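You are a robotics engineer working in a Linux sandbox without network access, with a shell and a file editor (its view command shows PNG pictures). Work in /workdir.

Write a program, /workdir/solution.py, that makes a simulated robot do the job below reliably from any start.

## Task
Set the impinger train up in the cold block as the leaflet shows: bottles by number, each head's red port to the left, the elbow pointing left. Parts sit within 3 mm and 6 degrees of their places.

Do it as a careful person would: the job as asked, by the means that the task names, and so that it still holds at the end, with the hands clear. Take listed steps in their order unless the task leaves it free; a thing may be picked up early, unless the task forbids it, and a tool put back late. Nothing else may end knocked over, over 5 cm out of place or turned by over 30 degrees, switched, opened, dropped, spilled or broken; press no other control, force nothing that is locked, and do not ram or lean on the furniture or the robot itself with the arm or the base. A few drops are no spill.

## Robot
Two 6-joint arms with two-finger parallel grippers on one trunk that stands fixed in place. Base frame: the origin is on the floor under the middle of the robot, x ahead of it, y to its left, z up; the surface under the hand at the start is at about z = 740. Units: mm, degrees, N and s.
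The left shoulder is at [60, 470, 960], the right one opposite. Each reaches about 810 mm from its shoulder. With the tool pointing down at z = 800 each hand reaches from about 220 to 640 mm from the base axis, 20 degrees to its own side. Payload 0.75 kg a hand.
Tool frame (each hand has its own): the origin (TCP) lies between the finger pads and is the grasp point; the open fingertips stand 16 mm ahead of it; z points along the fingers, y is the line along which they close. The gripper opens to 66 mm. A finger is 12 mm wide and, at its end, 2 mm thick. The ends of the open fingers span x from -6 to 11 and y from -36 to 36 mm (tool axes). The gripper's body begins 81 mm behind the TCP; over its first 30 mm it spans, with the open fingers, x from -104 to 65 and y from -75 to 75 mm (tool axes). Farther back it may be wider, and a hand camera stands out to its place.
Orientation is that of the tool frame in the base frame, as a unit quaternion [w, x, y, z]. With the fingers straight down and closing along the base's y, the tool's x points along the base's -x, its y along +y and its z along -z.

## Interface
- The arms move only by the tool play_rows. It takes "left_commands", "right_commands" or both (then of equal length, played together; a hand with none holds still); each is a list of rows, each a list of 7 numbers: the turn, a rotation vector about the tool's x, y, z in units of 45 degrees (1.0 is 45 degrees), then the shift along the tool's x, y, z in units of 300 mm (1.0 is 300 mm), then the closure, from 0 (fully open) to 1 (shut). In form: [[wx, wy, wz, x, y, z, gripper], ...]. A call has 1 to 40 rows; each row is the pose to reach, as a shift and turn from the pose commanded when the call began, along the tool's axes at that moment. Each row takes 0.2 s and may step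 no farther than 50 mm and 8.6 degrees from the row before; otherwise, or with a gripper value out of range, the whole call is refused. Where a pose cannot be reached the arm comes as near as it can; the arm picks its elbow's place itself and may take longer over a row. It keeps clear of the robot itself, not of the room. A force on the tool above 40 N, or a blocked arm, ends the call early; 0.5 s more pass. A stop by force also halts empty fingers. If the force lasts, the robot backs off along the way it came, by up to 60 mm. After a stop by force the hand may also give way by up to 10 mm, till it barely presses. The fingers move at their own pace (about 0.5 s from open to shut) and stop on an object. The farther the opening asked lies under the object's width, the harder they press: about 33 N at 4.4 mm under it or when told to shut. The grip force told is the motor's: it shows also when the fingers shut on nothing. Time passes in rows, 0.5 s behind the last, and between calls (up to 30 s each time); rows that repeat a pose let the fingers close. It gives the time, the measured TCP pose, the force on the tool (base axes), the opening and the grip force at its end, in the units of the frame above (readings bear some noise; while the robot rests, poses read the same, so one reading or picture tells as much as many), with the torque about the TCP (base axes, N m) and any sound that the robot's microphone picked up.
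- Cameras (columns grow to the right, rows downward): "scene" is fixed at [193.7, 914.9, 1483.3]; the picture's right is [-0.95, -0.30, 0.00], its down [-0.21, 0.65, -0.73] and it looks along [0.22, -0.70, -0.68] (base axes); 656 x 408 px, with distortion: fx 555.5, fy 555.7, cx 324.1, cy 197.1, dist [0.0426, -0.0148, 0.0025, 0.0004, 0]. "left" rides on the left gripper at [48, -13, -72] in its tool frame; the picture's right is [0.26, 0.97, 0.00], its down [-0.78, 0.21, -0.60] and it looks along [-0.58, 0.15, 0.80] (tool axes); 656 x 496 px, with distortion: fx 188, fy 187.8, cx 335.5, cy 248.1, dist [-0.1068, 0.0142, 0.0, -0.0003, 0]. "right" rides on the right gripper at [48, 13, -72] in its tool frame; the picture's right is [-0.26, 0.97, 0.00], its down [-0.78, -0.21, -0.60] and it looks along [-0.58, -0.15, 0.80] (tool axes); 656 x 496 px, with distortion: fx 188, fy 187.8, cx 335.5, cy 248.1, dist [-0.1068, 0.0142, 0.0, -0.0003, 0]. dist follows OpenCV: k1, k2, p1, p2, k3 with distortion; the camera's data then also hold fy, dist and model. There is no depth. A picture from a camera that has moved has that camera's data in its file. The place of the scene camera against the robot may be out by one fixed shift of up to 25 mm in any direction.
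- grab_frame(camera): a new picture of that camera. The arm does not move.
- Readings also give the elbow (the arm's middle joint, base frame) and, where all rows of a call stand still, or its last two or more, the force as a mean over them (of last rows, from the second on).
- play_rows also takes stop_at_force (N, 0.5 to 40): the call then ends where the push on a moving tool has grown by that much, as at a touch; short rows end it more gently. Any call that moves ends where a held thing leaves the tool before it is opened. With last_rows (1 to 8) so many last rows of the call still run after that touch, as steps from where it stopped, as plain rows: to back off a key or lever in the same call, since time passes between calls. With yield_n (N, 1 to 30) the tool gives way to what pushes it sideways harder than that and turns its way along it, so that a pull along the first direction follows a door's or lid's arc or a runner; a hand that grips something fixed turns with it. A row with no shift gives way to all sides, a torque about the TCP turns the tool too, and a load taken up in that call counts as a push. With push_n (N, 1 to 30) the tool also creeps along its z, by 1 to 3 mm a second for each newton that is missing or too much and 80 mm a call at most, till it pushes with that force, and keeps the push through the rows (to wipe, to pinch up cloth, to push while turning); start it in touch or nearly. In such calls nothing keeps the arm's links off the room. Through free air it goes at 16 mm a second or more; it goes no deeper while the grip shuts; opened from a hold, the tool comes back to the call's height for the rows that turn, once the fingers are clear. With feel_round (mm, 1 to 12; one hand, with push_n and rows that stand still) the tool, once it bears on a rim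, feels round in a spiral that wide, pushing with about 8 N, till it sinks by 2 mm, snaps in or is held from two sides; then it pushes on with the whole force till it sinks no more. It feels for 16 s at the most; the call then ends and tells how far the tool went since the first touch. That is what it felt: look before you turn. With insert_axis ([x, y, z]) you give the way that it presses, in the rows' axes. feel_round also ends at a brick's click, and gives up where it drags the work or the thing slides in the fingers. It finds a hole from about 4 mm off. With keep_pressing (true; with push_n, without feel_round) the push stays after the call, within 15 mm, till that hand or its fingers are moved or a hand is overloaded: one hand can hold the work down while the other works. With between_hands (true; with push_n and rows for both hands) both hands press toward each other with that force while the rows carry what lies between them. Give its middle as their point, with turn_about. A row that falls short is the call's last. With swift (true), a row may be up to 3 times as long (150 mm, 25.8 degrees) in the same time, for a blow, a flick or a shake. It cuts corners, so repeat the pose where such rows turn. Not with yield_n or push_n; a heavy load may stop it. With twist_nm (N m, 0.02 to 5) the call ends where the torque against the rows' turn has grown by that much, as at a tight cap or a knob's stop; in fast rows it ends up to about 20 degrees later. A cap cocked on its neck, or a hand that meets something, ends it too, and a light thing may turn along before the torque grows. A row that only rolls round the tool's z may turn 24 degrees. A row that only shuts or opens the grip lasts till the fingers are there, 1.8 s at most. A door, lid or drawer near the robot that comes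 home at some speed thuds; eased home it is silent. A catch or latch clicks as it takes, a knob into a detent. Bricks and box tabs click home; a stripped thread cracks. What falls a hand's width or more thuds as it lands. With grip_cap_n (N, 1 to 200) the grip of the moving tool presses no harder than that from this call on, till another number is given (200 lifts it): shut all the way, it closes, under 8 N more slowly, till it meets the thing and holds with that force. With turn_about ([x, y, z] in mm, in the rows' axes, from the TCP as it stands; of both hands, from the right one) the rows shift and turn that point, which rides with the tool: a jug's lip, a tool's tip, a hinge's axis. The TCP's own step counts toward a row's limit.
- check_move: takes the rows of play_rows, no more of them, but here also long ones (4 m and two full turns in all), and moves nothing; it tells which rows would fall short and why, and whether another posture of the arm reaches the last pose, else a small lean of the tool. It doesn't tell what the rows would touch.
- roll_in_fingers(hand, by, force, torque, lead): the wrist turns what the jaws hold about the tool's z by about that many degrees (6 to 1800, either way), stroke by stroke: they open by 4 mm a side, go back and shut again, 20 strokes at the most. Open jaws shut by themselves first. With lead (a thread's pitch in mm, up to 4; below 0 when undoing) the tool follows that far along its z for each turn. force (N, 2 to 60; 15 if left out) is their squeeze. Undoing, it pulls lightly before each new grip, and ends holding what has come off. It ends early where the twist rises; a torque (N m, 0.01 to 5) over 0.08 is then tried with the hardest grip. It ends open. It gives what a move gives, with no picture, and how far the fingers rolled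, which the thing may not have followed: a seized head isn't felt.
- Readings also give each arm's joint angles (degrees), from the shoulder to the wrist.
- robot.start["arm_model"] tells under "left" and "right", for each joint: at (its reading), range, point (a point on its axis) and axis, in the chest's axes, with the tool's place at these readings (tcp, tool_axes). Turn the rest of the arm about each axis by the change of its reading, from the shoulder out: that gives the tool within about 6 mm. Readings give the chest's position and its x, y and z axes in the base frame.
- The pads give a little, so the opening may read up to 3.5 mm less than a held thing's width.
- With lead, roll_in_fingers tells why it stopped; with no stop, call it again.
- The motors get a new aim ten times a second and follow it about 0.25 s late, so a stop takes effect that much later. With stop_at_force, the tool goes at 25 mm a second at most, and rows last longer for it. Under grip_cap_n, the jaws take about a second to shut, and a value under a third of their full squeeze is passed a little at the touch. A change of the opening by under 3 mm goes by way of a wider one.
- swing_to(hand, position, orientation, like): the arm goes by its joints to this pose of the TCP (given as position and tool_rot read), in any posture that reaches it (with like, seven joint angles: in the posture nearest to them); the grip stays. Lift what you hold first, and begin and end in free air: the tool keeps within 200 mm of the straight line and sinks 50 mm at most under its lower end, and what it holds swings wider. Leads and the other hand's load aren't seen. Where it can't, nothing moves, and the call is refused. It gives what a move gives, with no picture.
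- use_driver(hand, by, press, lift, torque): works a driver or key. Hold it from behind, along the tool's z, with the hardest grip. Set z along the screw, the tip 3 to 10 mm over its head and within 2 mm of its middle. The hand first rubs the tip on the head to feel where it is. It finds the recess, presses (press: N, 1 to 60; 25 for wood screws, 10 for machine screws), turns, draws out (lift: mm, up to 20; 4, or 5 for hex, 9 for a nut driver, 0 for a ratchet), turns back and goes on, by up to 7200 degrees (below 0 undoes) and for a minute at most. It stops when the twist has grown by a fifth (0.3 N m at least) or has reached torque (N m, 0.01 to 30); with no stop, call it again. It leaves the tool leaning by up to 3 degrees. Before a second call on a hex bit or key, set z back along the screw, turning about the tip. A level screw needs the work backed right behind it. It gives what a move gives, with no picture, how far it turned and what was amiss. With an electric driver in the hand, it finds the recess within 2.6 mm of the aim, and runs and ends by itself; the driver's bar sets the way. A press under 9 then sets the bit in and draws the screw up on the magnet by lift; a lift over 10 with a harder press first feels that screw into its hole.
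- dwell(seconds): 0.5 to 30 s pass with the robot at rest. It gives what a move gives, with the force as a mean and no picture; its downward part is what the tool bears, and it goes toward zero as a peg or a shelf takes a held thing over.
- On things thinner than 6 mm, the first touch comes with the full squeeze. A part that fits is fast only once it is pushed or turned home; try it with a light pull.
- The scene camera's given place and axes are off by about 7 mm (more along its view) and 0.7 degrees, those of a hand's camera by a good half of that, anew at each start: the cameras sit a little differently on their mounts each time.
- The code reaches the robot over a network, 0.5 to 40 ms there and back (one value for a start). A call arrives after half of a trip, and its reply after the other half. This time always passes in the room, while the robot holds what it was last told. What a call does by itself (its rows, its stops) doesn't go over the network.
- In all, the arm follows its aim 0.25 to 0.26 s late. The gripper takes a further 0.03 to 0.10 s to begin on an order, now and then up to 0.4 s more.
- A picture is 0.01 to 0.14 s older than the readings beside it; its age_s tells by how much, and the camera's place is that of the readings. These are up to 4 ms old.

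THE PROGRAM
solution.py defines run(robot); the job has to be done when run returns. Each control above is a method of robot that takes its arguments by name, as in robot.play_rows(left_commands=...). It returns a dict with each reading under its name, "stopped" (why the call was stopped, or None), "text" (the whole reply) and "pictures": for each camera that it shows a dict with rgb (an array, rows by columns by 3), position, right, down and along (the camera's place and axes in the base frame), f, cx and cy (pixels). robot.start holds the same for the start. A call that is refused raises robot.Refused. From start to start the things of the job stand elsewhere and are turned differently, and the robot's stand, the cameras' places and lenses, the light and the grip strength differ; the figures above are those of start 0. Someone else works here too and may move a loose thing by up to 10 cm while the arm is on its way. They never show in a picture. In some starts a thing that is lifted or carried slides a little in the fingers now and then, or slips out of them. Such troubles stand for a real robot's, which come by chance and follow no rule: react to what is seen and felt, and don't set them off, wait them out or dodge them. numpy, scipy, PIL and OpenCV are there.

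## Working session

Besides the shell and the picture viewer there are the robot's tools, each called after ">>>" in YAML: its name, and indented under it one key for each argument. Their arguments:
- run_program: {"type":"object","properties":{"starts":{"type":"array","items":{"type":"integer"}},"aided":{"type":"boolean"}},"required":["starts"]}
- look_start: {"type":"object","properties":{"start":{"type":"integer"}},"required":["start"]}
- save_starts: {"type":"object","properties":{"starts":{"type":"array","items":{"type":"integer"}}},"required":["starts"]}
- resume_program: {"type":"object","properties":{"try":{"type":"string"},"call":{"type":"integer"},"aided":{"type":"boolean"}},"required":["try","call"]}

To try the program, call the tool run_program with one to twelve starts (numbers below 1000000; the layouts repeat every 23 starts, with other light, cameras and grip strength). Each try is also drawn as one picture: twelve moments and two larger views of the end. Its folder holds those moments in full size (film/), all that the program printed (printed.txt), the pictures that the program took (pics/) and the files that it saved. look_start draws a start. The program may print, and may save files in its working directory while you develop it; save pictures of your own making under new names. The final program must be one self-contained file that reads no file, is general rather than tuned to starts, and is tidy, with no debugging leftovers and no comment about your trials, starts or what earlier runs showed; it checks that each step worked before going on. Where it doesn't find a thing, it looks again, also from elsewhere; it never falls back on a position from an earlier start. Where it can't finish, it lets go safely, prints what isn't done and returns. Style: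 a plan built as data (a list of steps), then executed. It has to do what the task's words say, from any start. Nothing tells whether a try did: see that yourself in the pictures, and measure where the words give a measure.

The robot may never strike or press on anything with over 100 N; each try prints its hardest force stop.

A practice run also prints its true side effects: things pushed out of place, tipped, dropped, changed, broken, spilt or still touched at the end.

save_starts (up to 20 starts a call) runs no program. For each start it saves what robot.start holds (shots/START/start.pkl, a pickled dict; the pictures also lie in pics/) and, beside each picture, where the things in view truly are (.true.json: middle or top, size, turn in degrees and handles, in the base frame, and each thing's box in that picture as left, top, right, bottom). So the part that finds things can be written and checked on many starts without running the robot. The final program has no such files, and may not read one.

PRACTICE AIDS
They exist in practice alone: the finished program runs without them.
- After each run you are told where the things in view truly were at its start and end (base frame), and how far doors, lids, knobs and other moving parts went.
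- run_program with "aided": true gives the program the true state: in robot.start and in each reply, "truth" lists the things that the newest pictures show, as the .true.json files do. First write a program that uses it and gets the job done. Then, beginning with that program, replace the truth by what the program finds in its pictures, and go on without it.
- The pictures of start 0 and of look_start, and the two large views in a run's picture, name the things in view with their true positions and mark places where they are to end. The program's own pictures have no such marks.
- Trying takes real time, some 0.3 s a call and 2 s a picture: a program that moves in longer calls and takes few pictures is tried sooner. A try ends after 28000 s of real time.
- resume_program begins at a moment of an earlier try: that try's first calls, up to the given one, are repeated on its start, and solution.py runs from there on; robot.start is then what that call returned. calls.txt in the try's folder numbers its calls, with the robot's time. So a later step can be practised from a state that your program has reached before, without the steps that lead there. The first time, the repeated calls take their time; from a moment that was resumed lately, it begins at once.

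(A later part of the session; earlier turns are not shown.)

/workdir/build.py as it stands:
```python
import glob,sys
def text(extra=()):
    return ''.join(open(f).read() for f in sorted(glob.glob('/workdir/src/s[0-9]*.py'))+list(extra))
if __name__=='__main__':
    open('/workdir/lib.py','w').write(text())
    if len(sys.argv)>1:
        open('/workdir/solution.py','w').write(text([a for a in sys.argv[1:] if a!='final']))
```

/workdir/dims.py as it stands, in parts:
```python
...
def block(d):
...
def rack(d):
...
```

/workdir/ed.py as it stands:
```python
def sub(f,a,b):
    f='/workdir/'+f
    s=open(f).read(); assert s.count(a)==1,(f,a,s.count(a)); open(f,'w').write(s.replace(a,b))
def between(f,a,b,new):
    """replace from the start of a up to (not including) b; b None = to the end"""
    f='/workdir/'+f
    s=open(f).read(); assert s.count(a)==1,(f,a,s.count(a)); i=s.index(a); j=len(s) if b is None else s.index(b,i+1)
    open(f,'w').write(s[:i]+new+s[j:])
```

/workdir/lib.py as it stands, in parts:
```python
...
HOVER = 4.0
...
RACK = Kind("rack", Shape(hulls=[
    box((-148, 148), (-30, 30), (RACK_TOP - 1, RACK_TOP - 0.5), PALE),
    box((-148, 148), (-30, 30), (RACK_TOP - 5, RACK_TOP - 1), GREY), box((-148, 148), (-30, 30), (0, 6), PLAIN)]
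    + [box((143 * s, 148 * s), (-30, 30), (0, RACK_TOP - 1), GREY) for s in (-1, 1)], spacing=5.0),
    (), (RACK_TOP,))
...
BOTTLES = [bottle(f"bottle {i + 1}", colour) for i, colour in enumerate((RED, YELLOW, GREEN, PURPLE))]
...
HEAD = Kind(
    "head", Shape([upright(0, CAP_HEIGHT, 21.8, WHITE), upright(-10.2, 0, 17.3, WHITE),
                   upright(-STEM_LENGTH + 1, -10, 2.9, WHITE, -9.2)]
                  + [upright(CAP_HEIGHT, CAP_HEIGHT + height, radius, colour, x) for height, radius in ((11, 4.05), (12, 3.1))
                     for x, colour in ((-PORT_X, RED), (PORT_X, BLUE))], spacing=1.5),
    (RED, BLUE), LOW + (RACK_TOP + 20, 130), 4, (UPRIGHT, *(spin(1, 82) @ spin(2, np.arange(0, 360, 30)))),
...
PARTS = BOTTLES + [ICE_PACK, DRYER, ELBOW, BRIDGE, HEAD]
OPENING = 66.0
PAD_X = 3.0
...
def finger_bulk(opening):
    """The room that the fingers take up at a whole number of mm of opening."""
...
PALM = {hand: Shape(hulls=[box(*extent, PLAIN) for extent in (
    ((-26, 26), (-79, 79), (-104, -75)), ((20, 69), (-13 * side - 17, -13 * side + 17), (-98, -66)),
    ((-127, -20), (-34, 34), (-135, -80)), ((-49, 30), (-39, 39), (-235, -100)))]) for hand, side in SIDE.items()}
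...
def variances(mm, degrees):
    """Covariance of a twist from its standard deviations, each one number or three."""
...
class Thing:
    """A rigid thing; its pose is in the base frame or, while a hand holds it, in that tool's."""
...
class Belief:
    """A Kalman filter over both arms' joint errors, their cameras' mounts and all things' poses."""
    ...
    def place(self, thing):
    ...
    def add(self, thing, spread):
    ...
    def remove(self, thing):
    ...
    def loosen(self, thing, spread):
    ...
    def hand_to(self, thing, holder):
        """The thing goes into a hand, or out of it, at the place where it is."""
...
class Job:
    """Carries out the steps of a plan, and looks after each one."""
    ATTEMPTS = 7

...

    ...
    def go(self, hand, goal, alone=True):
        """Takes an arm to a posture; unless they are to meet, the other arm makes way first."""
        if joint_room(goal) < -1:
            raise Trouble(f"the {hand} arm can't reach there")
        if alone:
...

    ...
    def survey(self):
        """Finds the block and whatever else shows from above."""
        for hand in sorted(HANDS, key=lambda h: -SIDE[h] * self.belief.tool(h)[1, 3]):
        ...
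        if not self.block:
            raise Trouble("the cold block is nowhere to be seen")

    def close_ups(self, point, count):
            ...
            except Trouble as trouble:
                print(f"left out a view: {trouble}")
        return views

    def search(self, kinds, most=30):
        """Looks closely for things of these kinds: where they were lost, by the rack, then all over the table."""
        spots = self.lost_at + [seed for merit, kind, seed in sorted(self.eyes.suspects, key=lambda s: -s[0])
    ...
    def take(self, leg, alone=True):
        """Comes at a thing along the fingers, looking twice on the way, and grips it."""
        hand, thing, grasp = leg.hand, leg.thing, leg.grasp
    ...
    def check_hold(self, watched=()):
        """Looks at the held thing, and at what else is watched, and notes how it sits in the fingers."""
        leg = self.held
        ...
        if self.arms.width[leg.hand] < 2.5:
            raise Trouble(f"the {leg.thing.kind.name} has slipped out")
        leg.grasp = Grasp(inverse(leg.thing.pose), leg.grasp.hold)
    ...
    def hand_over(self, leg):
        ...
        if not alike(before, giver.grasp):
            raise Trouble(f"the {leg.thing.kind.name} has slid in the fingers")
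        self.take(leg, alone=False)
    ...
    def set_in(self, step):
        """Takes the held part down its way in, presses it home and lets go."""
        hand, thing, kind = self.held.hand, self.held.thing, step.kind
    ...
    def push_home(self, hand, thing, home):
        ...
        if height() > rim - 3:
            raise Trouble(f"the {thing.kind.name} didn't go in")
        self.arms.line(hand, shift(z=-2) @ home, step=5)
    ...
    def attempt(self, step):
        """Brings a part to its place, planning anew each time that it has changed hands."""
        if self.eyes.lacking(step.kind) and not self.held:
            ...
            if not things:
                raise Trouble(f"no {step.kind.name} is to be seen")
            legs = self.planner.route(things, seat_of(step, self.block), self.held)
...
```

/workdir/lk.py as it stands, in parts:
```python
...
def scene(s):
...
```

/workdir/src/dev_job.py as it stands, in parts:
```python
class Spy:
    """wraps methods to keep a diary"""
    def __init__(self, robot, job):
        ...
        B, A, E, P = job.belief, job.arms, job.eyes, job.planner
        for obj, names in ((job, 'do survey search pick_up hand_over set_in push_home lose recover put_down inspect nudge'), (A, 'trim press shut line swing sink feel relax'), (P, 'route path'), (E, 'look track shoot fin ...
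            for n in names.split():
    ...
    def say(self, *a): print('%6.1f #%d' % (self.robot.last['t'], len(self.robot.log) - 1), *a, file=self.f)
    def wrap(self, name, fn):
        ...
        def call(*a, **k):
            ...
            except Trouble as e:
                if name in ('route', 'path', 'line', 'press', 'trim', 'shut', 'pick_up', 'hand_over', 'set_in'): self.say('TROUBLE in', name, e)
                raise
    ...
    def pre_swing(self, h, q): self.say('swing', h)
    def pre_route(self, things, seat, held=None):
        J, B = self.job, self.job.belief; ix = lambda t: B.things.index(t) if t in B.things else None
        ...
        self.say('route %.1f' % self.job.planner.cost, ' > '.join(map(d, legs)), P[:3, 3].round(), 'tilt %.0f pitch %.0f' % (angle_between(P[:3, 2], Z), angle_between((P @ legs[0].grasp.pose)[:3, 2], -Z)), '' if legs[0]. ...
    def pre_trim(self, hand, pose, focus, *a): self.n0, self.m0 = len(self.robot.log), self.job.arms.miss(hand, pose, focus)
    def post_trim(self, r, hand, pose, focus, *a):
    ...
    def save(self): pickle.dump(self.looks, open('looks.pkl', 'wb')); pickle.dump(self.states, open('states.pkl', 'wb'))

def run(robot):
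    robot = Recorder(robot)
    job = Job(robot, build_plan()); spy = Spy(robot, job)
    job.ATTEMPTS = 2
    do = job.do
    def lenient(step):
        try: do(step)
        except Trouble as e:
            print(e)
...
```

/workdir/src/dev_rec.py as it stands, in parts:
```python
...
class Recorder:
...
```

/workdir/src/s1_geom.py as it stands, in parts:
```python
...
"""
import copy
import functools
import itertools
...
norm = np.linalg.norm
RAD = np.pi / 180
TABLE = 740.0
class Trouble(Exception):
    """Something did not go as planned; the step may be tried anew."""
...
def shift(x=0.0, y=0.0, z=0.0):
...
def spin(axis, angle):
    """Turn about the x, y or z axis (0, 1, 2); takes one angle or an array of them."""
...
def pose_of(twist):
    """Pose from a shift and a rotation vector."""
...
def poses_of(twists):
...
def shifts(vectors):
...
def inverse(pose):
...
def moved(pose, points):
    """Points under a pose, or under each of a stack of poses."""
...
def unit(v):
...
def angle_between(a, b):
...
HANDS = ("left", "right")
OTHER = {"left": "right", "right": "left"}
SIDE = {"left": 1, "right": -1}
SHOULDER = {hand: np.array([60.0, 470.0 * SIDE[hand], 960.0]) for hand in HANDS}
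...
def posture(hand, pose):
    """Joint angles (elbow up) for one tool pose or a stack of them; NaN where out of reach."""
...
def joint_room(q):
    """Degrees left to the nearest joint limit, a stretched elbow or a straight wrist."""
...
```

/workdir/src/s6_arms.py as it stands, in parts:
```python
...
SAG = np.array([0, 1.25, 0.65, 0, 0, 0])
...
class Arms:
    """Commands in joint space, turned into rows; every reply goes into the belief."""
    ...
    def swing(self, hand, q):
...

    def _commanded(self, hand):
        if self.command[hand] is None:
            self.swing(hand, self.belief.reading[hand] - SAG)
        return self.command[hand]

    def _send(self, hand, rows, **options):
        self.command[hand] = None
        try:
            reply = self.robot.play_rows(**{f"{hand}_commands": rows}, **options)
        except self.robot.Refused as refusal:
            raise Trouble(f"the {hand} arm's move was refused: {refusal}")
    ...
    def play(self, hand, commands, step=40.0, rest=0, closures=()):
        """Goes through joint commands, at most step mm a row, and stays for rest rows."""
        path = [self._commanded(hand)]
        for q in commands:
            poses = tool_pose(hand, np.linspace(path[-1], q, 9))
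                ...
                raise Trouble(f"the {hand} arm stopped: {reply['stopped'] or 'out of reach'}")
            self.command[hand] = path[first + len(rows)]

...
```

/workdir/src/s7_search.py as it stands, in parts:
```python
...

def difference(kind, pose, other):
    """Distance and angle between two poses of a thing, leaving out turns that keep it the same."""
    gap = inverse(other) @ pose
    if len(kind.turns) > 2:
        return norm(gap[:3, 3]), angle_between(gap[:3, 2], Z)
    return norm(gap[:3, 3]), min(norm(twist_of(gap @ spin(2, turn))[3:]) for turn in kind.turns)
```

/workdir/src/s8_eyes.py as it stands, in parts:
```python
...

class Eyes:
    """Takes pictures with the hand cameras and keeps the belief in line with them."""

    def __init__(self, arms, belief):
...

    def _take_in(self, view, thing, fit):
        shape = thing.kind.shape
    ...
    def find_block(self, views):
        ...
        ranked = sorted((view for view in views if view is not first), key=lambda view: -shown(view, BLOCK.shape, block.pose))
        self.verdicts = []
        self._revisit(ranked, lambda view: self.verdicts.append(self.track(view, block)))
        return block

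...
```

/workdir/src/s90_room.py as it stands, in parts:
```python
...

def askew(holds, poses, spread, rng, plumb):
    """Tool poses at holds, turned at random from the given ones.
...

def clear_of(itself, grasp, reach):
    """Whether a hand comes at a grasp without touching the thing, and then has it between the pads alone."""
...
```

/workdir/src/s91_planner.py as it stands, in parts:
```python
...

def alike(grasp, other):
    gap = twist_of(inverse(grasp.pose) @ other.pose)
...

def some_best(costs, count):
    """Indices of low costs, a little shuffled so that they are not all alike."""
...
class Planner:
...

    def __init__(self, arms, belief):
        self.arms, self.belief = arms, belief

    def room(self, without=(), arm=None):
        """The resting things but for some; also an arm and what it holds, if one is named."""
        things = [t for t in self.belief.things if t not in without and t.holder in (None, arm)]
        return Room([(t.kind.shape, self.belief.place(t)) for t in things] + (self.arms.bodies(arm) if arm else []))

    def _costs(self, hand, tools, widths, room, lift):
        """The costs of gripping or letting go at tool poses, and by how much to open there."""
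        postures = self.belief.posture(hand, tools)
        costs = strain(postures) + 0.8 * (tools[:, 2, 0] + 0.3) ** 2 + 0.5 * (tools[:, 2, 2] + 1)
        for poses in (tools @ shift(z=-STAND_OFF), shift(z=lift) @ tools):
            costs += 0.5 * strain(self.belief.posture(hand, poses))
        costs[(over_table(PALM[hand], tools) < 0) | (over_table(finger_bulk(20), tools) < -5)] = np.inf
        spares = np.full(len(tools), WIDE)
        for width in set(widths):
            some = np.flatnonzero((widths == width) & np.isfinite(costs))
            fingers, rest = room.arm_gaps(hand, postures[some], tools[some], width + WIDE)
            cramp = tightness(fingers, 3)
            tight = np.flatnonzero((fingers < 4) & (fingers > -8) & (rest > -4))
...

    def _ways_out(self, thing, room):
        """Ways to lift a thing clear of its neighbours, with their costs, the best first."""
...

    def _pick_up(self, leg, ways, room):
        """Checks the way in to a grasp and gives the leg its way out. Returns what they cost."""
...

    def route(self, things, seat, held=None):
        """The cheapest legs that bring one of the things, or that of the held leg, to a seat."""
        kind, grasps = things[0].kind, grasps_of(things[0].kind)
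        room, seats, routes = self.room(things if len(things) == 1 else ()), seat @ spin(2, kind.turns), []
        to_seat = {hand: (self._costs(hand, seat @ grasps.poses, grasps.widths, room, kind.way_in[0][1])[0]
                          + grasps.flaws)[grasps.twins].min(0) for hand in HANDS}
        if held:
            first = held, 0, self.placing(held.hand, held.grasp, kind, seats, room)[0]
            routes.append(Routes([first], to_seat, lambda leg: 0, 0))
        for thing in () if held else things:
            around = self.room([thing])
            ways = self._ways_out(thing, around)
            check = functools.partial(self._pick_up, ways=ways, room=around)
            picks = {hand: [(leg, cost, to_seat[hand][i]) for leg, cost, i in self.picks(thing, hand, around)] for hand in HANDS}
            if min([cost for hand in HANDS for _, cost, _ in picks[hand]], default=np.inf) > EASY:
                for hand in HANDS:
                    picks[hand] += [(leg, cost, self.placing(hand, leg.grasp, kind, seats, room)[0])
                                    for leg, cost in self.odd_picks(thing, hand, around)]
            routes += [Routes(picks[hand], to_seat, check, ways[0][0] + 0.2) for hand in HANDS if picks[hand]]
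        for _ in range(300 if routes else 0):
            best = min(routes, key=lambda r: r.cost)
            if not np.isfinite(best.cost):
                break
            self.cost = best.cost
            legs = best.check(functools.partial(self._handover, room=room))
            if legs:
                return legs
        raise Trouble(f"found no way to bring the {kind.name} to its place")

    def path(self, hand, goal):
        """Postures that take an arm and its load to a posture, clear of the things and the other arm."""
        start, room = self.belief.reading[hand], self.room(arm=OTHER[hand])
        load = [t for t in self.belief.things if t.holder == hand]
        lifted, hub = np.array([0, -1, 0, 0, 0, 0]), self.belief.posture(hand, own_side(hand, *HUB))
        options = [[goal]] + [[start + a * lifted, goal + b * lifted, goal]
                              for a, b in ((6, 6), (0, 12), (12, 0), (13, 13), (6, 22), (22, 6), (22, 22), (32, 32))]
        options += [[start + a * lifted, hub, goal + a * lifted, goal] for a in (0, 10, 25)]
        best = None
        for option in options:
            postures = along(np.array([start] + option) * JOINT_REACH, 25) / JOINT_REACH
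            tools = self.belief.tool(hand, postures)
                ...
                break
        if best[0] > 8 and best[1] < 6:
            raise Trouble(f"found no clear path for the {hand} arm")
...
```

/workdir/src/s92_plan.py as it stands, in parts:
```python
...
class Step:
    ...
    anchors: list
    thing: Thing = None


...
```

View /workdir/v/a.png

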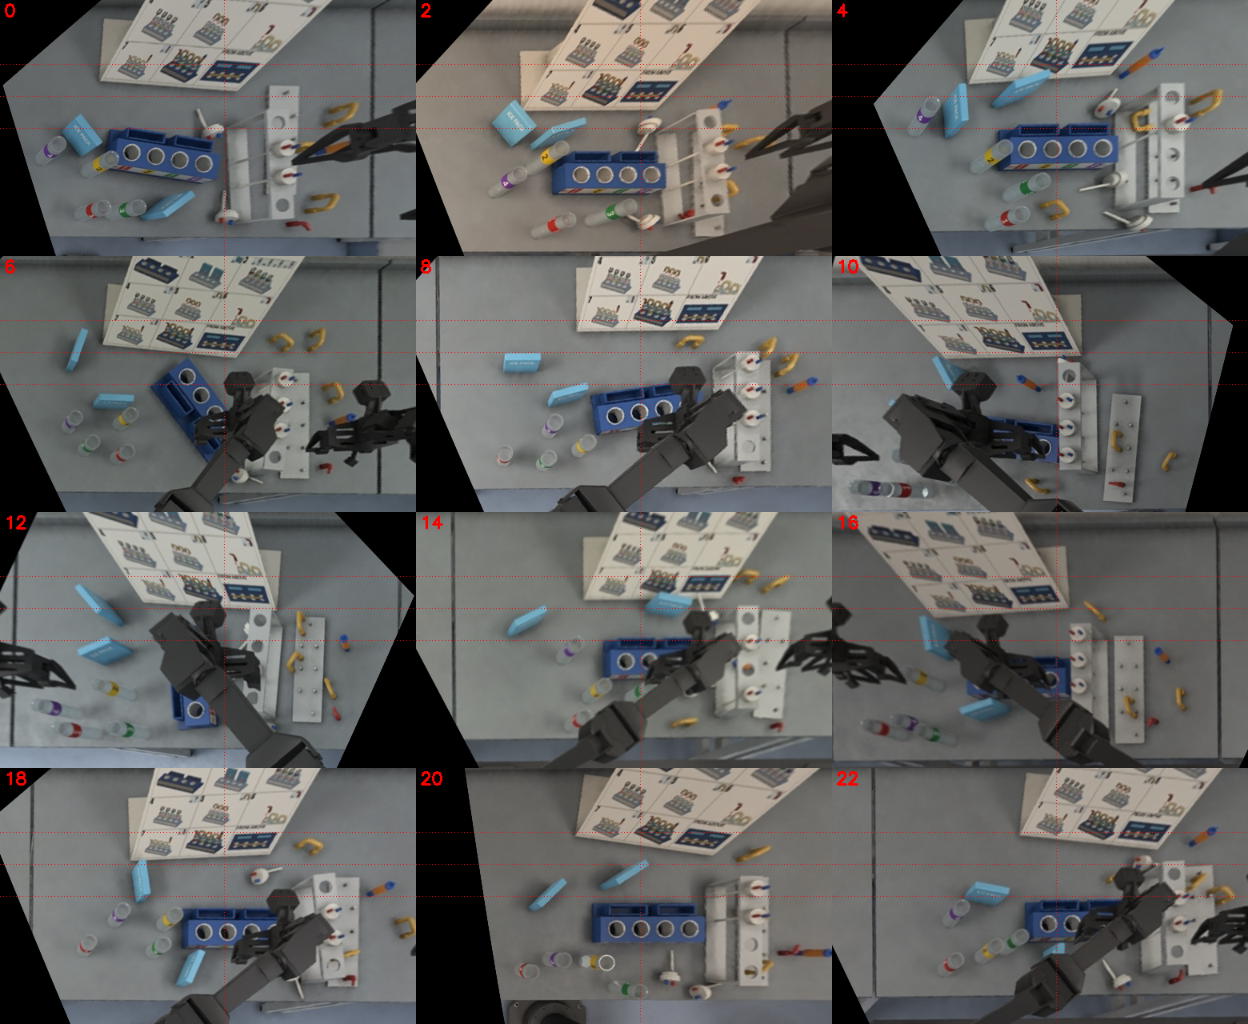

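```bash
cd /workdir && export OMP_NUM_THREADS=1 && cp -r src src_ctx5 && cat > /tmp/e1.py <<'E'
import sys; sys.path.insert(0,'/workdir')
from ed import *
R='src/s90_room.py'; P='src/s91_planner.py'; A='src/s6_arms.py'
between(R,'def askew(','def clear_of(','''def squaring(holds, closing):
    """The turns (rotation vectors) that bring closing lines square to holds, all in the thing's frame."""
    axes, rounds = np.array([h.axis for h in holds]), np.array([h.round for h in holds])
    along_axis = (closing * axes).sum(1, keepdims=True) * axes
    square = np.where(rounds[:, None], closing - along_axis, along_axis)
    return unit(np.cross(closing, square)) * angle_between(closing, square)[:, None]


def askew(holds, poses, spread, rng, plumb):
    """Tool poses at holds, turned at random from the given ones.

    Returns them, what they become as the closing fingers square the thing, and their costs.
    A thing turns most readily about the plumb line, if that is given.
    """
    points, depths = np.array([h.point for h in holds]), np.array([h.depth for h in holds])
    slips = np.c_[rng.uniform(-3, 3, len(holds)), 0 * depths, rng.uniform(0, 1, len(holds)) ** 2 * (12 - depths)]
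    turned = poses @ poses_of(np.c_[0 * slips, rng.normal(0, spread, slips.shape)])
    turned[:, :3, 3] = 0
    skews = squaring(holds, turned[:, :3, 1])
    swivel = np.abs(skews @ plumb)
    tilt = np.sqrt(np.maximum((skews ** 2).sum(1) - swivel ** 2, 0))
    turned = turned @ shifts(-slips - np.c_[0 * depths + PAD_X, 0 * depths, depths])
    costs = np.where((swivel < 45) & (tilt < 20), swivel / 15 + (tilt / 9) ** 2 + norm(slips, axis=1) / 8, np.inf)
    return shifts(points) @ turned, shifts(points) @ poses_of(np.c_[0 * skews, skews]) @ turned, costs


''')
between(P,'def alike(','def some_best(','''def alike(poses, other):
    """Whether tool poses are near another one."""
    gap = inverse(other) @ poses
    return (norm(gap[..., :3, 3], axis=-1) < 12) & (np.trace(gap, axis1=-2, axis2=-1) > 2 + 2 * np.cos(25 * RAD))


''')
between(P,'    def __init__(self, arms, belief):','    def _costs(','''    def __init__(self, arms, belief):
        self.arms, self.belief = arms, belief
        self.failures = []         # (hand, tool pose) at which a grip or a setting in went wrong
        self.gone, self.added = (), []

    @contextlib.contextmanager
    def supposing(self, gone, added=()):
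        """Plans as if some things were gone and some more bodies stood there."""
        before = self.gone, self.added
        self.gone, self.added = (*self.gone, *gone), [*self.added, *added]
        yield
        self.gone, self.added = before

    def room(self, without=(), arm=None):
        """The resting things but for some; also an arm and what it holds, if one is named."""
        things = [t for t in self.belief.things if t not in (*without, *self.gone) and t.holder in (None, arm)]
        bodies = [(t.kind.shape, self.belief.place(t)) for t in things]
        return Room(bodies + self.added + (self.arms.bodies(arm) if arm else []))

''')
sub(P,'''        spares = np.full(len(tools), WIDE)
''','''        costs += sum(1.5 * alike(tools, tool) for failed, tool in self.failures if failed == hand)
        spares = np.full(len(tools), WIDE)
''')
between(P,'    def _ways_out(','    def _pick_up(','''    def resting_place(self, leg):
        """A free spot on the table for what a hand holds: the tool's pose there and the opening."""
        shape, room, grasp = leg.thing.kind.shape, self.room(), leg.grasp
        spots = np.array([(x, y, TABLE) for x in range(340, 600, 25) for y in range(-560, 600, 25)])
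        free = KDTree(room.points[COARSE][:, :2]).query(spots[:, :2])[0]
        crowding = 6 * np.exp((shape.size - free) / 40) + norm(spots - SHOULDER[leg.hand] - (330, -60 * SIDE[leg.hand], -220), axis=1) / 200
        rests = [rest for rest in leg.thing.kind.rests if leg.thing.kind is not HEAD or rest[2, 2] < 0.5]
        turned = (spin(2, np.arange(0, 360, 20))[:, None] @ np.array(rests) @ shift(*-shape.middle)).reshape(-1, 4, 4)
        turned = shifts(np.outer(2 - over_table(shape, turned), Z)) @ shift(z=-TABLE) @ turned
        tools = turned @ grasp.pose
        low = np.minimum(over_table(PALM[leg.hand], tools) - 8, over_table(finger_bulk(round(grasp.opening)), tools)) + TABLE
        drops = np.tile(np.maximum(-low, 0), 12)
        some = np.argsort(crowding)[:12]
        tools = shifts(np.outer(drops, Z)) @ (shifts(spots[some])[:, None] @ tools).reshape(-1, 4, 4)
        costs, spares = self._costs(leg.hand, tools, np.full(len(tools), grasp.hold.width), room, 60)
        best = np.argmin(costs + drops / 3 + np.repeat(crowding[some], len(turned)))
        if not np.isfinite(costs[best]):
            raise Trouble(f"found no spot for the {leg.thing.kind.name}")
        return tools[best], min(grasp.hold.width + spares[best], OPENING)

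    def _ways_out(self, thing, room):
        """Ways to lift a thing clear of its neighbours, with their costs, the best first."""
        pose, shape = thing.pose, thing.kind.shape
        if pose[2, 2] > 0.95 and pose[2, 3] > TABLE + 40:
            return [(0, np.array([x * pose[:3, 0] + z * Z for x, z in thing.kind.way_in[::-1]]))]
        rated = []
        for reach, heading in [(0, 0), *itertools.product((20, 45, 80), range(0, 360, 30))]:
            aside = reach * spin(2, heading)[:3, 0]
            if aside[0] > 1 and moved(pose, shape.middle)[0] + aside[0] + shape.size > BACKDROP_X:
                continue
            low = np.array([0 * Z, 5 * Z, aside + 5 * Z]) if reach else np.zeros((1, 3))
            rising = aside + np.outer(np.arange(13, 150, 7), Z)
            first, gaps = (room.gap(shape, shifts(points) @ pose) for points in (along(low, 7), rising))
            top = max([6, *np.flatnonzero(gaps[:-1] < 12) + 1])
            cost = max(0, min(first[0], 1) - min(first.min(), gaps.min()) - 1)
            cost += 0.5 * tightness(gaps.min() + max(0, 8 - first[0]), 3) + (reach + rising[top, 2]) / 150
            rated.append((cost, np.vstack([low[1:], rising[top]])))
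            if not reach and cost < 1.0:
                break
        return sorted(rated, key=lambda r: r[0])[:6]

''')
between(P,'    def route(','    def path(','''    def route(self, things, seat, held=None):
        """The cost and the legs of the cheapest way for one of the things, or for that of the held leg.

        It leads to the seat; with no seat it ends once the thing is lifted. The cost is infinite if there is none.
        """
        kind, grasps = things[0].kind, grasps_of(things[0].kind)
        room, routes = self.room(things if len(things) == 1 else ()), []
        to_seat = {hand: 0 * grasps.flaws if seat is None else (
            self._costs(hand, seat @ grasps.poses, grasps.widths, room, kind.way_in[0][1])[0] + grasps.flaws
        )[grasps.twins].min(0) for hand in HANDS}

        def finish(leg):
            return 0 if seat is None else self.placing(leg.hand, leg.grasp, kind, seat @ spin(2, kind.turns), room)[0]

        if held:
            routes.append(Routes([(held, 0, finish(held))], to_seat, lambda leg: 0, 0))
        for thing in () if held else things:
            around = self.room([thing])
            ways = self._ways_out(thing, around)
            check = functools.partial(self._pick_up, ways=ways, room=around)
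            picks = {hand: [(leg, cost, to_seat[hand][i]) for leg, cost, i in self.picks(thing, hand, around)] for hand in HANDS}
            if min([cost for hand in HANDS for _, cost, _ in picks[hand]], default=np.inf) > EASY:
                for hand in HANDS:
                    picks[hand] += [(leg, cost, finish(leg)) for leg, cost in self.odd_picks(thing, hand, around)]
            routes += [Routes(picks[hand], to_seat, check, ways[0][0] + 0.2) for hand in HANDS if picks[hand]]
        for _ in range(300 if routes else 0):
            best = min(routes, key=lambda r: r.cost)
            if not np.isfinite(best.cost):
                break
            legs = best.check(functools.partial(self._handover, room=room))
            if legs:
                return best.cost, legs
        return np.inf, []

''')
sub(P,'''        best = None
        for option in options:
            postures = along(''','''        asides = self.belief.posture(hand, shifts(50 * spin(2, np.arange(0, 360, 45))[:, :3, 0]) @ self.belief.tool(hand))
        options += [[q, q + 15 * lifted, goal + 15 * lifted, goal] for q in asides[joint_room(asides) > 0]]
        best = None
        for option in options:
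            postures = along(''')
sub(P,'best[1] < 6:','best[1] < 3:')
sub(P,"HUB = (","BACKDROP_X = 660.0             # beyond this stands the leaflet\nHUB = (")
sub('src/s1_geom.py','import copy\n','import contextlib\nimport copy\n')
between(A,'    def _commanded(','    def _send(','''    def _commanded(self, hand):
        """The arm's command; if a stop has left it unknown, the arm gets a new one where it stands."""
        if self.command[hand] is None:
            q = self.belief.reading[hand] - SAG
            with contextlib.suppress(Trouble):
                self.swing(hand, q)
            return q
        return self.command[hand]

''')
sub(A,'''        path = [self._commanded(hand)]
''','''        path, known = [self._commanded(hand)], self.command[hand] is not None
''')
sub(A,'self.command[hand] = path[first + len(rows)]','self.command[hand] = path[first + len(rows)] if known else None')
E
python /tmp/e1.py && cat > src/s93_job.py <<'E'


# ---------------------------------------------------------------- finding and checking things

class Scout:
    """Takes the arms about, and keeps track of where things are."""

    def __init__(self, robot, plan):
        self.plan, self.belief = plan, Belief()
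        self.arms = Arms(robot, self.belief)
        self.eyes, self.planner = Eyes(self.arms, self.belief), Planner(self.arms, self.belief)
        self.block, self.held, self.lost_at = None, None, []
        self.confirmed = set()     # things that were checked from close by during this step

    def go(self, hand, goal, alone=True):
        """Takes an arm to a posture; unless they are to meet, the other arm makes way first."""
        if joint_room(goal) < -1:
            raise Trouble(f"the {hand} arm can't reach there")
        if alone:
            self.park(OTHER[hand])
        self.arms.travel(hand, self.planner.path(hand, goal))

    def park(self, hand):
        parked = own_side(hand, *PARKED)
        if norm(self.belief.tool(hand)[:3, 3] - parked[:3, 3]) > 60:
            self.go(hand, self.belief.posture(hand, parked), alone=False)

    def free_hands(self):
        return [hand for hand in HANDS if not self.held or hand != self.held.hand]

    def seated(self):
        return [step.thing for step in self.plan if step.thing]

    def loose(self, kinds=PARTS):
        """The parts that still lie or stand about."""
        return [t for t in self.belief.things if t.kind in kinds and not t.holder and t not in self.seated()]

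    def middle(self, thing):
        return moved(self.belief.place(thing), thing.kind.shape.middle)

    def survey(self):
        """Finds the block and whatever else shows from above."""
        for sideways in (0, 50, -50):
            views, higher = [], 70 * bool(self.seated())
            for hand in self.free_hands():
                for x, y, z, *turns in SURVEY:
                    with contextlib.suppress(Trouble):
                        self.go(hand, self.belief.posture(hand, own_side(hand, x, y + sideways, z + higher, *turns)))
                        views.append(self.eyes.shoot(hand))
                self.park(hand)
            if not self.block or self.block.doubts:
                self.find_block(views)
            if self.block and not self.block.doubts:
                self.eyes.review(views, self.loose())
                self.eyes.find_all(views)
                if self.eyes.of_kind(RACK):
                    return
        if not self.block or self.block.doubts:
            raise Trouble("the cold block is nowhere to be seen")

    def find_block(self, views):
        """Finds the block; if it has been moved, what sits in it has gone along."""
        old = self.block
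        if old in self.belief.things:
            self.belief.remove(old)
        self.block = self.eyes.find_block(views) or old
        for thing in self.seated() if self.block is not old else ():
            thing.pose, thing.doubts = self.block.pose @ inverse(old.pose) @ thing.pose, 0
            self.belief.loosen(thing, variances(3, 2))

    def visits(self, point, count):
        """Takes the free hands' cameras to places from which they see a point closely, and yields the hand at each."""
        for hand, goal in self.planner.viewpoints(point, count, self.free_hands()):
            try:
                self.go(hand, goal)
            except Trouble as trouble:
                print(f"left out a view: {trouble}")
            else:
                yield hand

    def search(self, kinds, most=30):
        """Looks closely for things of these kinds: where they were lost, by the rack, then all over the table."""
        spots = self.lost_at + [seed for merit, kind, seed in sorted(self.eyes.suspects, key=lambda s: -s[0])
                                if merit > 0.5 and kind in kinds][:3]
        spots += [moved(rack.pose, np.array([x, y, 20.0])) for rack in self.eyes.of_kind(RACK)
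                  for x in (120, -100, 10) for y in (70 * np.sign(rack.pose[1, 1]),)]
        grid = [np.array([x, y, TABLE + 20]) for x in (340, 500, 660) for y in range(-480, 600, 160)]
        spots += sorted(grid, key=lambda p: norm(p - spots[0]) if spots else 0)
        for count, spot in enumerate(spots[:most]):
            if count == len(self.lost_at) > 0 and any(map(self.eyes.lacking, kinds)):
                self.survey()
            if not any(map(self.eyes.lacking, kinds)):
                break
            views = [self.eyes.shoot(hand) for hand in self.visits(spot, 3)]
            if views:
                self.eyes.review(views, self.loose())
                self.eyes.find_all(views, PARTS)
        self.lost_at = []

    def lose(self, thing):
        self.lost_at.insert(0, np.r_[self.middle(thing)[:2], TABLE + 25])
        self.belief.remove(thing)
        for step in self.plan:
            if step.thing is thing:
                step.thing, step.done = None, False

    def confirm(self, thing, enough=1):
        """Looks at a thing from close by till enough views show it. False if they show it to be gone."""
        verdicts = []
        for hand in self.visits(self.middle(thing), enough + 2):
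            verdicts.append(self.eyes.look(hand, [thing])[thing])
            if verdicts.count(True) >= enough:
                break
        self.confirmed.add(thing)
        there = True in verdicts or False not in verdicts
        thing.doubts = 0 if there else thing.doubts
        return there

    def settle_doubts(self):
        """Checks the things that pictures failed to show, and seeks anew those that are gone."""
        covered = [below.thing for step in self.plan if step.thing for below, _ in step.anchors if below]
        for thing in [t for t in self.belief.things if not t.holder and t not in covered and t not in self.confirmed]:
            if thing.doubts >= DOUBTS and thing in self.belief.things and not self.confirm(thing):
                print(f"the {thing.kind.name} is gone from where it was")
                if thing is not self.block:
                    self.lose(thing)
                if not thing.kind.holds:
                    self.survey()
        if self.lost_at:
            self.search(PARTS, 4)


# ---------------------------------------------------------------- handling things

class Handler(Scout):
    """Picks things up, passes them on and puts them down."""

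    def __init__(self, robot, plan):
        super().__init__(robot, plan)
        self.way_back = {hand: [] for hand in HANDS}       # tool poses by which a hand gets into free air

    def withdraw(self, hand):
        while self.way_back[hand]:
            self.arms.line(hand, self.way_back[hand][0], step=12)
            del self.way_back[hand][0]

    def back_off(self, hand):
        self.way_back[hand] = [self.belief.tool(hand) @ shift(z=-STAND_OFF)]
        self.withdraw(hand)

    def gripping(self, leg):
        return -6 < self.arms.width[leg.hand] - leg.grasp.hold.width < 3

    def doubt(self, thing, problem):
        """Breaks off for a closer look at a thing, unless it has just had one."""
        if thing not in self.confirmed:
            thing.doubts = DOUBTS
            raise Trouble(f"the {thing.kind.name} {problem}")

    def take(self, leg, alone=True):
        """Comes at a thing along the fingers, looking twice on the way, and grips it."""
        hand, thing, grasp = leg.hand, leg.thing, leg.grasp
        planned, seen = self.belief.place(thing), False

        def tool(back):
            return self.belief.place(thing) @ leg.reach @ shift(z=-back)

        self.go(hand, self.belief.posture(hand, tool(STAND_OFF)), alone)
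        self.arms.open_to(hand, grasp.opening)
        self.way_back[hand] = [tool(STAND_OFF)]
        for back in (25, 0):
            verdict = self.eyes.look(hand, [thing])[thing]
            seen = seen or verdict
            if verdict is False or not (seen or back or thing.holder):
                self.doubt(thing, "is not to be seen where it was")
            distance, angle = difference(thing.kind, self.belief.place(thing), planned, thing.kind.shape.middle)
            if distance > 10 or angle > 12:
                raise Trouble(f"the {thing.kind.name} has moved")
            self.arms.line(hand, tool(back))
            self.arms.trim(hand, tool(back), np.zeros(3), (1.3, 1.3, 2), 2.0, 4)
        self.arms.shut(hand, grasp.hold.width)
        if not self.gripping(leg):
            self.planner.failures.append((hand, tool(0)))
            self.arms.open_to(hand, grasp.opening)
            self.belief.loosen(thing, about(thing.pose, thing.kind.shape.middle, 4, 8))
            self.confirmed.discard(thing)
            self.doubt(thing, "has escaped the fingers")

    def hold(self, leg):
        """Notes that a thing now goes with a hand, whose fingers have squared and centred it."""
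        thing, point = leg.thing, np.array(leg.grasp.hold.point, float)
        self.belief.hand_to(thing, leg.hand)
        skew = squaring([leg.grasp.hold], thing.pose[None, 1, :3])[0]
        thing.pose = thing.pose @ shift(*point) @ pose_of(np.r_[0, 0, 0, -skew]) @ shift(*-point)
        thing.pose = shift(y=-moved(thing.pose, point)[1]) @ thing.pose
        self.belief.loosen(thing, about(thing.pose, point, 1 + norm(skew) / 10, 3 + norm(skew) / 3))
        self.held, self.way_back[leg.hand], thing.doubts = leg, [], 0
        self.confirmed.discard(thing)

    def check_hold(self, watched=()):
        """Looks at the held thing, and at what else is watched, and notes how it sits in the fingers."""
        leg = self.held
        verdicts = self.eyes.look(leg.hand, watched)
        if not self.gripping(leg):
            raise Trouble(f"the {leg.thing.kind.name} has slipped")
        if verdicts[leg.thing] is False:
            self.doubt(leg.thing, "doesn't sit in the fingers as it did")
        leg.grasp = Grasp(inverse(leg.thing.pose), leg.grasp.hold)
        return verdicts

    def pick_up(self, leg):
        self.take(leg)
        self.hold(leg)
        for step in self.plan:
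            if step.thing is leg.thing:
                step.thing, step.done = None, False
        self.way_back[leg.hand] = list(shifts(leg.way_out) @ self.belief.tool(leg.hand))
        self.withdraw(leg.hand)
        self.check_hold()

    def hand_over(self, leg):
        giver, before = self.held, self.held.grasp.pose
        self.go(giver.hand, self.belief.posture(giver.hand, leg.offer))
        self.check_hold()
        if not alike(giver.grasp.pose, before):
            raise Trouble(f"the {leg.thing.kind.name} has slid in the fingers")
        self.take(leg, alone=False)
        self.hold(leg)
        self.arms.open_to(giver.hand, giver.grasp.opening)
        self.back_off(giver.hand)
        self.check_hold()

    def let_go(self, opening, mm=1.5, degrees=2.5):
        """Opens the fingers and backs off; the thing may settle by about mm and degrees."""
        hand, thing = self.held.hand, self.held.thing
        self.arms.open_to(hand, opening)
        self.held = None
        self.belief.hand_to(thing, None)
        self.belief.loosen(thing, about(thing.pose, thing.kind.shape.middle, mm, degrees))
        self.confirmed.discard(thing)
        self.back_off(hand)

    def put_down(self):
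        """Lays the held thing on a free spot of the table."""
        hand, thing = self.held.hand, self.held.thing
        tool, opening = self.planner.resting_place(self.held)
        self.go(hand, self.belief.posture(hand, shift(z=60) @ tool))
        self.way_back[hand] = [shift(z=60) @ tool]
        self.arms.line(hand, tool)
        self.arms.trim(hand, tool, thing.pose[:3, 3], (5, 5, 2), 2, 3)
        self.let_go(opening, 4, 10)
        if not self.eyes.look(hand, [thing])[thing]:
            thing.doubts = DOUBTS

    def set_in(self, step):
        """Takes the held part down its way in, presses it home and lets go."""
        hand, thing, kind = self.held.hand, self.held.thing, step.kind
        below = [(anchor.thing if anchor else self.block) for anchor, _ in step.anchors]
        seats = seat_of(step, self.block) @ spin(2, kind.turns)
        _, best, opening = self.planner.placing(hand, self.held.grasp, kind, seats, self.planner.room())

        def tool(x, z):
            return seat_of(step, self.block) @ shift(x, 0, z) @ spin(2, kind.turns[best]) @ inverse(thing.pose)

        self.go(hand, self.belief.posture(hand, tool(*kind.way_in[0])))
        for station in kind.way_in:
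            before = thing.pose
            if station is not kind.way_in[0]:
                self.arms.line(hand, tool(*station))
                self.arms.trim(hand, tool(*station), thing.pose[:3, 3], (1.5, 1.5, 2.5), 1.5, 3)
            self.way_back[hand].insert(0, tool(*station))
            verdicts = self.check_hold(below)
            for base in below:
                if verdicts[base] is False:
                    self.doubt(base, "is not to be seen where it was")
            if not alike(inverse(thing.pose), inverse(before)):
                raise Trouble(f"the {kind.name} has slid in the fingers")
        self.planner.failures.append((hand, tool(0, 0)))
        self.push_home(hand, thing, tool(0, 0))
        self.arms.relax(hand)
        step.thing = thing
        self.let_go(opening)
        return self.eyes.look(hand, [thing])[thing]

    def push_home(self, hand, thing, home):
        focus, rim = thing.pose[:3, 3], thing.kind.way_in[-1][1] - HOVER

        def height():
            return -self.arms.miss(hand, home, focus)[2]

        drift = self.arms.sinking(hand, focus)[0]
        self.arms.trim(hand, shift(*(rim * Z - HOVER * drift)) @ home, focus, (0.6, 0.6, 2), 1.2, 8, 0.9)
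        self.arms.sink(hand, focus, height() - rim + 7)
        if height() > rim - 3:
            self.arms.feel(hand, 10, 5)
        if height() > rim - 3:
            raise Trouble(f"the {thing.kind.name} didn't go in")
        self.arms.line(hand, shift(z=-2) @ home, step=5)
        if thing.kind.push:
            self.arms.press(hand, thing.kind.push, focus)
        if height() > 1.5:
            self.arms.feel(hand, 15, 2)

    def get_clear(self, hand):
        """Brings a hand into free air; if it is stuck, it lets go first."""
        for _ in range(2):
            with contextlib.suppress(Trouble):
                return self.withdraw(hand)
        self.planner.failures.append((hand, self.belief.tool(hand)))
        if self.held and self.held.hand == hand:
            self.held.thing.doubts = DOUBTS
            self.let_go(self.held.grasp.opening, 4, 10)
        else:
            self.back_off(hand)

    def recover(self):
        """Gets the hands clear and finds out what has become of the held thing."""
        for hand in HANDS:
            self.get_clear(hand)
        if not self.held:
            return
        hand, thing = self.held.hand, self.held.thing
        self.arms.shut(hand, 0)
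        if self.arms.width[hand] < 2.5:
            self.held = None
            self.lose(thing)
        elif thing.doubts or not self.gripping(self.held):
            self.confirmed.add(thing)
            if self.gripping(self.held) and self.eyes.track(self.eyes.shoot(hand), thing, (12, 30)) is not False:
                self.held.grasp = Grasp(inverse(thing.pose), self.held.grasp.hold)
            else:
                self.put_down()


# ---------------------------------------------------------------- carrying out the plan

class Job(Handler):
    """Carries out the steps of a plan, and looks after each one."""
    ATTEMPTS = 9
    HARD, WORTH_IT = 5.0, 2.5      # the cost from which a pick is hard, and the gain for which a thing is put aside

    def make_room(self, things, seat):
        """The legs of a way for one of the things; what makes it hard is put aside first."""
        for _ in range(3):
            cost, legs = self.planner.route(things, seat)
            if cost < self.HARD + (0 if seat is None else 2 * HANDOVER_COST):
                break
            places, gains = [self.middle(t) for t in things] + ([] if seat is None else [seat[:3, 3]]), []
            for other in self.loose():
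                if other not in things and norm(self.middle(other) - np.array(places), axis=1).min() < 170:
                    with self.planner.supposing([other]):
                        gain = min(cost, 30) - self.planner.route(things, seat)[0]
                    price, way = self.planner.route([other], None) if gain > self.WORTH_IT else (np.inf, [])
                    gains.append((gain - max(price - EASY, 0), way))
            gain, way = max(gains, key=lambda g: g[0], default=(0, []))
            if gain < self.WORTH_IT:
                break
            self.pick_up(way[0])
            self.put_down()
        else:
            legs = self.planner.route(things, seat)[1]
        return legs

    def hemmed_in(self, thing):
        """Whether the parts that are set in before a thing will make it much harder to get at."""
        if norm(self.middle(thing) - self.middle(self.block)) > 300:
            return False
        before = self.plan[:max(i for i, step in enumerate(self.plan) if step.kind is thing.kind)]
        others = [other for other in self.loose() if other is not thing]
        with self.planner.supposing(others):
            with self.planner.supposing((), [(step.kind.shape, nominal_seat(step, self.block)) for step in before]):
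                later = self.planner.route([thing], None)[0]
            return later > self.HARD and later > self.planner.route([thing], None)[0] + self.WORTH_IT

    def clear_the_way(self):
        """Puts aside the parts that the train would hem in."""
        for thing in self.loose():
            if thing in self.belief.things and self.hemmed_in(thing):
                for leg in self.make_room([thing], None):
                    self.pick_up(leg)
                    self.put_down()

    def sits_right(self, step):
        distance, angle = difference(step.kind, step.thing.pose, seat_of(step, self.block))
        return distance < 2.6 and angle < 4.5

    def accept(self, step, seen):
        """Checks a part that is in its place, from close by if it seems amiss, and notes the step as done."""
        thing = step.thing
        if not (seen and self.sits_right(step)):
            self.belief.loosen(thing, variances(1, 2))
            if not self.confirm(thing, 3):
                self.lose(thing)
                raise Trouble(f"the {step.kind.name} is not in its place")
            if not self.sits_right(step):
                raise Trouble(f"the {step.kind.name} doesn't sit right")
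        step.done, self.confirmed, self.planner.failures = True, set(), []

    def do(self, step):
        """Brings a part to its place, planning anew each time that it has changed hands."""
        if self.held and self.held.thing.kind is not step.kind:
            self.put_down()
        self.settle_doubts()
        if not self.held:
            if not step.thing and not self.loose([step.kind]):
                self.search([step.kind])
            things = [step.thing] if step.thing else self.loose([step.kind])
            if not things:
                raise Trouble(f"no {step.kind.name} is to be seen")
            for thing in () if step.thing else things:
                if difference(step.kind, thing.pose, seat_of(step, self.block))[0] < 8:
                    step.thing = thing
                    return self.accept(step, False)
            legs = self.make_room(things, seat_of(step, self.block))
            if not legs:
                self.confirm(things[0], 2)
                raise Trouble(f"found no way to bring the {step.kind.name} to its place")
            self.pick_up(legs[0])
        for _ in range(5):
            legs = self.planner.route([self.held.thing], seat_of(step, self.block), self.held)[1]
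            if len(legs) == 1:
                return self.accept(step, self.set_in(step))
            if not legs:
                break
            self.hand_over(legs[1])
        self.put_down()
        raise Trouble(f"found no good grasp on the {step.kind.name}")

    def persist(self, title, action):
        """Does something, and tries it anew after each trouble."""
        for count in range(self.ATTEMPTS):
            try:
                if count:
                    self.recover()
                return action()
            except Trouble as trouble:
                print(f"{title}: {trouble}")
        raise Trouble(f"gave up on this: {title}")

    def prepare(self):
        if self.held:
            self.put_down()
        if not self.block:
            for hand in sorted(HANDS, key=lambda h: -SIDE[h] * self.belief.tool(h)[1, 3]):
                self.arms.swing(hand, posture(hand, own_side(hand, *PARKED)))
            self.survey()
            self.search(PARTS, 6)
        self.settle_doubts()
        self.clear_the_way()

    def run(self):
        self.persist("get ready", self.prepare)
        for _ in range(2 * len(self.plan)):
            step = next((step for step in self.plan if not step.done), None)
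            if not step:
                break
            self.persist(step.title, functools.partial(self.do, step))
        for hand in HANDS:
            self.park(hand)
E
cat > /tmp/e2.py <<'E'
import sys; sys.path.insert(0,'/workdir')
from ed import *
sub('src/s92_plan.py','    thing: Thing = None\n','    thing: Thing = None        # the part that has been set there\n    done: bool = False\n')
open('src/s92_plan.py','a').write('''

def nominal_seat(step, block):
    """The same by the block alone, as if every part below it sat perfectly."""
    points = [moved(nominal_seat(below, block) if below else block.pose, np.array(point)) for below, point in step.anchors]
    return shift(*np.mean(points, 0) - block.pose[:3, 3]) @ block.pose
''')
between('src/s7_search.py','def difference(','    if len(kind.turns) > 2:','''def difference(kind, pose, other, point=0 * Z):
    """Distance at a point and angle between two poses of a thing, leaving out turns that keep it the same."""
    gap = inverse(other) @ pose
    distance = norm(moved(gap, point) - point)
''')
sub('src/s7_search.py','return norm(gap[:3, 3]), angle_b','return distance, angle_b')
sub('src/s7_search.py','return norm(gap[:3, 3]), min(','return distance, min(')
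E_='src/s8_eyes.py'
sub(E_,'\n\nclass Eyes:','DOUBTS = 2                     # after so many pictures that fail to show a thing it is checked\n\n\nclass Eyes:')
sub(E_,'    def _take_in(','''    def review(self, views, things):
        """Tracks things through earlier views, and forgets those that the views show to be gone."""
        verdicts = {thing: [] for thing in things}
        self._revisit(views, lambda view: [verdicts[thing].append(self.track(view, thing)) for thing in things])
        for thing, found in verdicts.items():
            thing.doubts = 0 if True in found else thing.doubts
            if found.count(False) >= DOUBTS and True not in found:
                self.belief.remove(thing)

    def _take_in(''')
sub(E_,'''        self.verdicts = []
        self._revisit(ranked, lambda view: self.verdicts.append(self.track(view, block)))
''','''        self._revisit(ranked, lambda view: self.track(view, block))
        block.doubts = 0
''')
D='src/dev_job.py'
sub(D,"'do survey search pick_up hand_over set_in push_home lose recover put_down inspect nudge'","'do survey search pick_up hand_over set_in push_home lose recover put_down inspect confirm accept hemmed_in take'")
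sub(D,"'pick_up', 'hand_over', 'set_in'): self","'do', 'put_down', 'recover'): self")
between(D,'    def pre_route(','    def pre_trim(','''    def pre_confirm(self, t, *a): self.say('confirm', t.kind.name)
    def pre_put_down(self): self.say('put_down')
    def post_hemmed_in(self, r, t):
        if r: self.say('hemmed in', t.kind.name, t.pose[:3, 3].round())
    def pre_route(self, things, seat, held=None):
        if self.job.planner.gone: return
        J, B = self.job, self.job.belief; ix = lambda t: B.things.index(t) if t in B.things else None
        self.states.append(dict(i=len(self.robot.log) - 1, things=[(t.kind.name, t.pose, t.holder) for t in B.things], errors=copy.deepcopy(B.errors), reading=dict(B.reading), width=dict(J.arms.width), steps=[ix(s.thing) for s in J.plan], args=([ix(t) for t in things], seat), held=held and (held.hand, held.grasp.pose, held.grasp.hold.point)))
    def post_route(self, r, *a):
        cost, legs = r
        if self.job.planner.gone: return
        if not legs: return self.say('route NONE')
        d = lambda l: '%s h%d o%.0f' % (l.hand, [h.point == l.grasp.hold.point for h in l.thing.kind.holds].index(True), l.grasp.opening)
        P = self.job.belief.place(legs[0].thing); l = legs[0]
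        self.say('route %.1f' % cost, ' > '.join(map(d, legs)), *(() if l.thing.holder else (P[:3, 3].round(), 'tilt %.0f pitch %.0f skew %.0f' % (angle_between(P[:3, 2], Z), angle_between((P @ l.reach)[:3, 2], -Z), angle_between(l.reach[:3, 1], l.grasp.pose[:3, 1])), l.way_out[-1].round())))
''')
s=open(D).read(); s=s[:s.index('def run(robot)')]+'''def run(robot):
    robot = Recorder(robot)
    job = Job(robot, build_plan()); spy = Spy(robot, job)
    job.ATTEMPTS = 4
    try: job.run()
    except Trouble as e: print('END', e)
    finally: robot.save(); spy.save(); print('t', robot.last['t'], 'cpu %.0f' % time.process_time())
'''
open(D,'w').write(s)
E
python /tmp/e2.py && python build.py src/dev_rec.py src/dev_job.py && cat > p1.py <<'E'
from lk import *
def desc(l,P):
    T=P@l.grasp.pose; return '%s h%d w%.0f%s'%(l.hand[0].upper(),[h is l.grasp.hold for h in (BOTTLES[0] if l.thing.kind in BOTTLES else l.thing.kind).holds].index(True),l.grasp.opening,' p%.0f%s'%(angle_between(T[:3,2],-Z),'' if l.reach is None or np.allclose(l.reach,l.grasp.pose) else ' sk%d'%angle_between(l.reach[:3,1],l.grasp.pose[:3,1])) if l.offer is None else '')
def offline(J,out):
    B,P=J.belief,J.planner
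    def pick(leg): J.held=leg; out.append('(%s %s'%(leg.thing.kind.name,leg.thing.pose[:2,3].round())); B.hand_to(leg.thing,leg.hand); leg.thing.pose=inverse(leg.grasp.pose)
    def down():
        T,o=P.resting_place(J.held); t=J.held.thing; t.holder=None; t.pose=T@t.pose; J.held=None; out.append('->%s h%.0f)'%(J.middle(t)[:2].round(),over_table(t.kind.shape,t.pose[None])[0]))
    J.pick_up,J.put_down=pick,down
    J.clear_the_way()
    for st in J.plan:
        free=J.loose([st.kind]); seat=seat_of(st,J.block); t=time.time()
        if not free: st.thing=Thing(st.kind,seat); B.add(st.thing,variances(1,1)); continue
        J.make_room(free,seat); cost,legs=P.route(free,seat)
        if legs:
            l=legs[0]; st.thing=l.thing
            if cost>6: out.append('%s:%.1f[%s%s]'%(st.kind.name[:4],cost,'>'.join(desc(x,l.thing.pose) for x in legs),' out%d'%len(l.way_out) if len(l.way_out)==3 else ''))
        else: st.thing=free[0]; out.append('%s:FAIL %s'%(st.kind.name,st.thing.pose[:3,3].round()))
        st.thing.pose=seat
if __name__=='__main__':
  for s in map(int,sys.argv[1:]):
    J=scene(s); out=[]; t0=time.time(); offline(J,out); print(s,'%.0fs'%(time.time()-t0),' '.join(out),flush=True)
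E
(python p1.py 0 4 7 > /tmp/a.txt 2>&1 & python p1.py 14 22 8 > /tmp/b.txt 2>&1; wait); cat /tmp/a.txt /tmp/b.txt
```

```text
0 30s (head [580.  78.] ->[365. 590.] h2) head:6.7[R h2 w22 p35>L h0 w58] brid:6.1[R h5 w29 p30>L h0 w26] brid:6.6[R h3 w26 p15>L h0 w26] brid:6.8[R h4 w26 p18>L h0 w26] elbo:9.6[R h0 w29 p31>L h2 w21]
4 33s (head [624. -87.] ->[ 440. -560.] h2) brid:9.0[R h6 w29 p17>L h0 w26 out3] elbo:9.2[R h2 w21 p64>L h0 w29] dryi:8.2[R h3 w21 p46]
7 33s head:8.0[R h7 w31 p9>L h0 w58 out3] elbo:9.5[R h0 w29 p10>L h1 w24]
14 38s (head [ 631. -192.] ->[ 340. -560.] h2) ice :12.1[R h10 w52 p51 sk20>L h11 w34>R h5 w34] bott:6.5[L h2 w56 p58>R h0 w56] head:7.7[R h3 w22 p55] elbo:6.7[R h2 w21 p47] dryi:9.4[R h1 w36 p28 out3]
22 42s ice :6.7[L h11 w34 p45>R h1 w34] bott:6.6[L h2 w56 p60>R h0 w56] head:15.2[R h3 w34 p26 sk13>L h4 w20>R h0 w58] elbo:9.4[R h0 w29 p33>L h2 w21]
8 30s ice :7.9[L h8 w34 p15>R h5 w34] bott:6.4[L h0 w56 p45] head:6.9[L h7 w38 p52>R h0 w58] brid:10.6[R h0 w32 p44 sk9] elbo:10.4[R h0 w29 p30>L h2 w21]
```

```bash
cd /workdir && export OMP_NUM_THREADS=1 && python - <<'E'
from ed import *
sub('src/s91_planner.py','for y in range(-560, 600, 25)','for y in range(-490, 540, 25)')
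E
python build.py src/dev_rec.py src/dev_job.py
```

```text
(no output)
```

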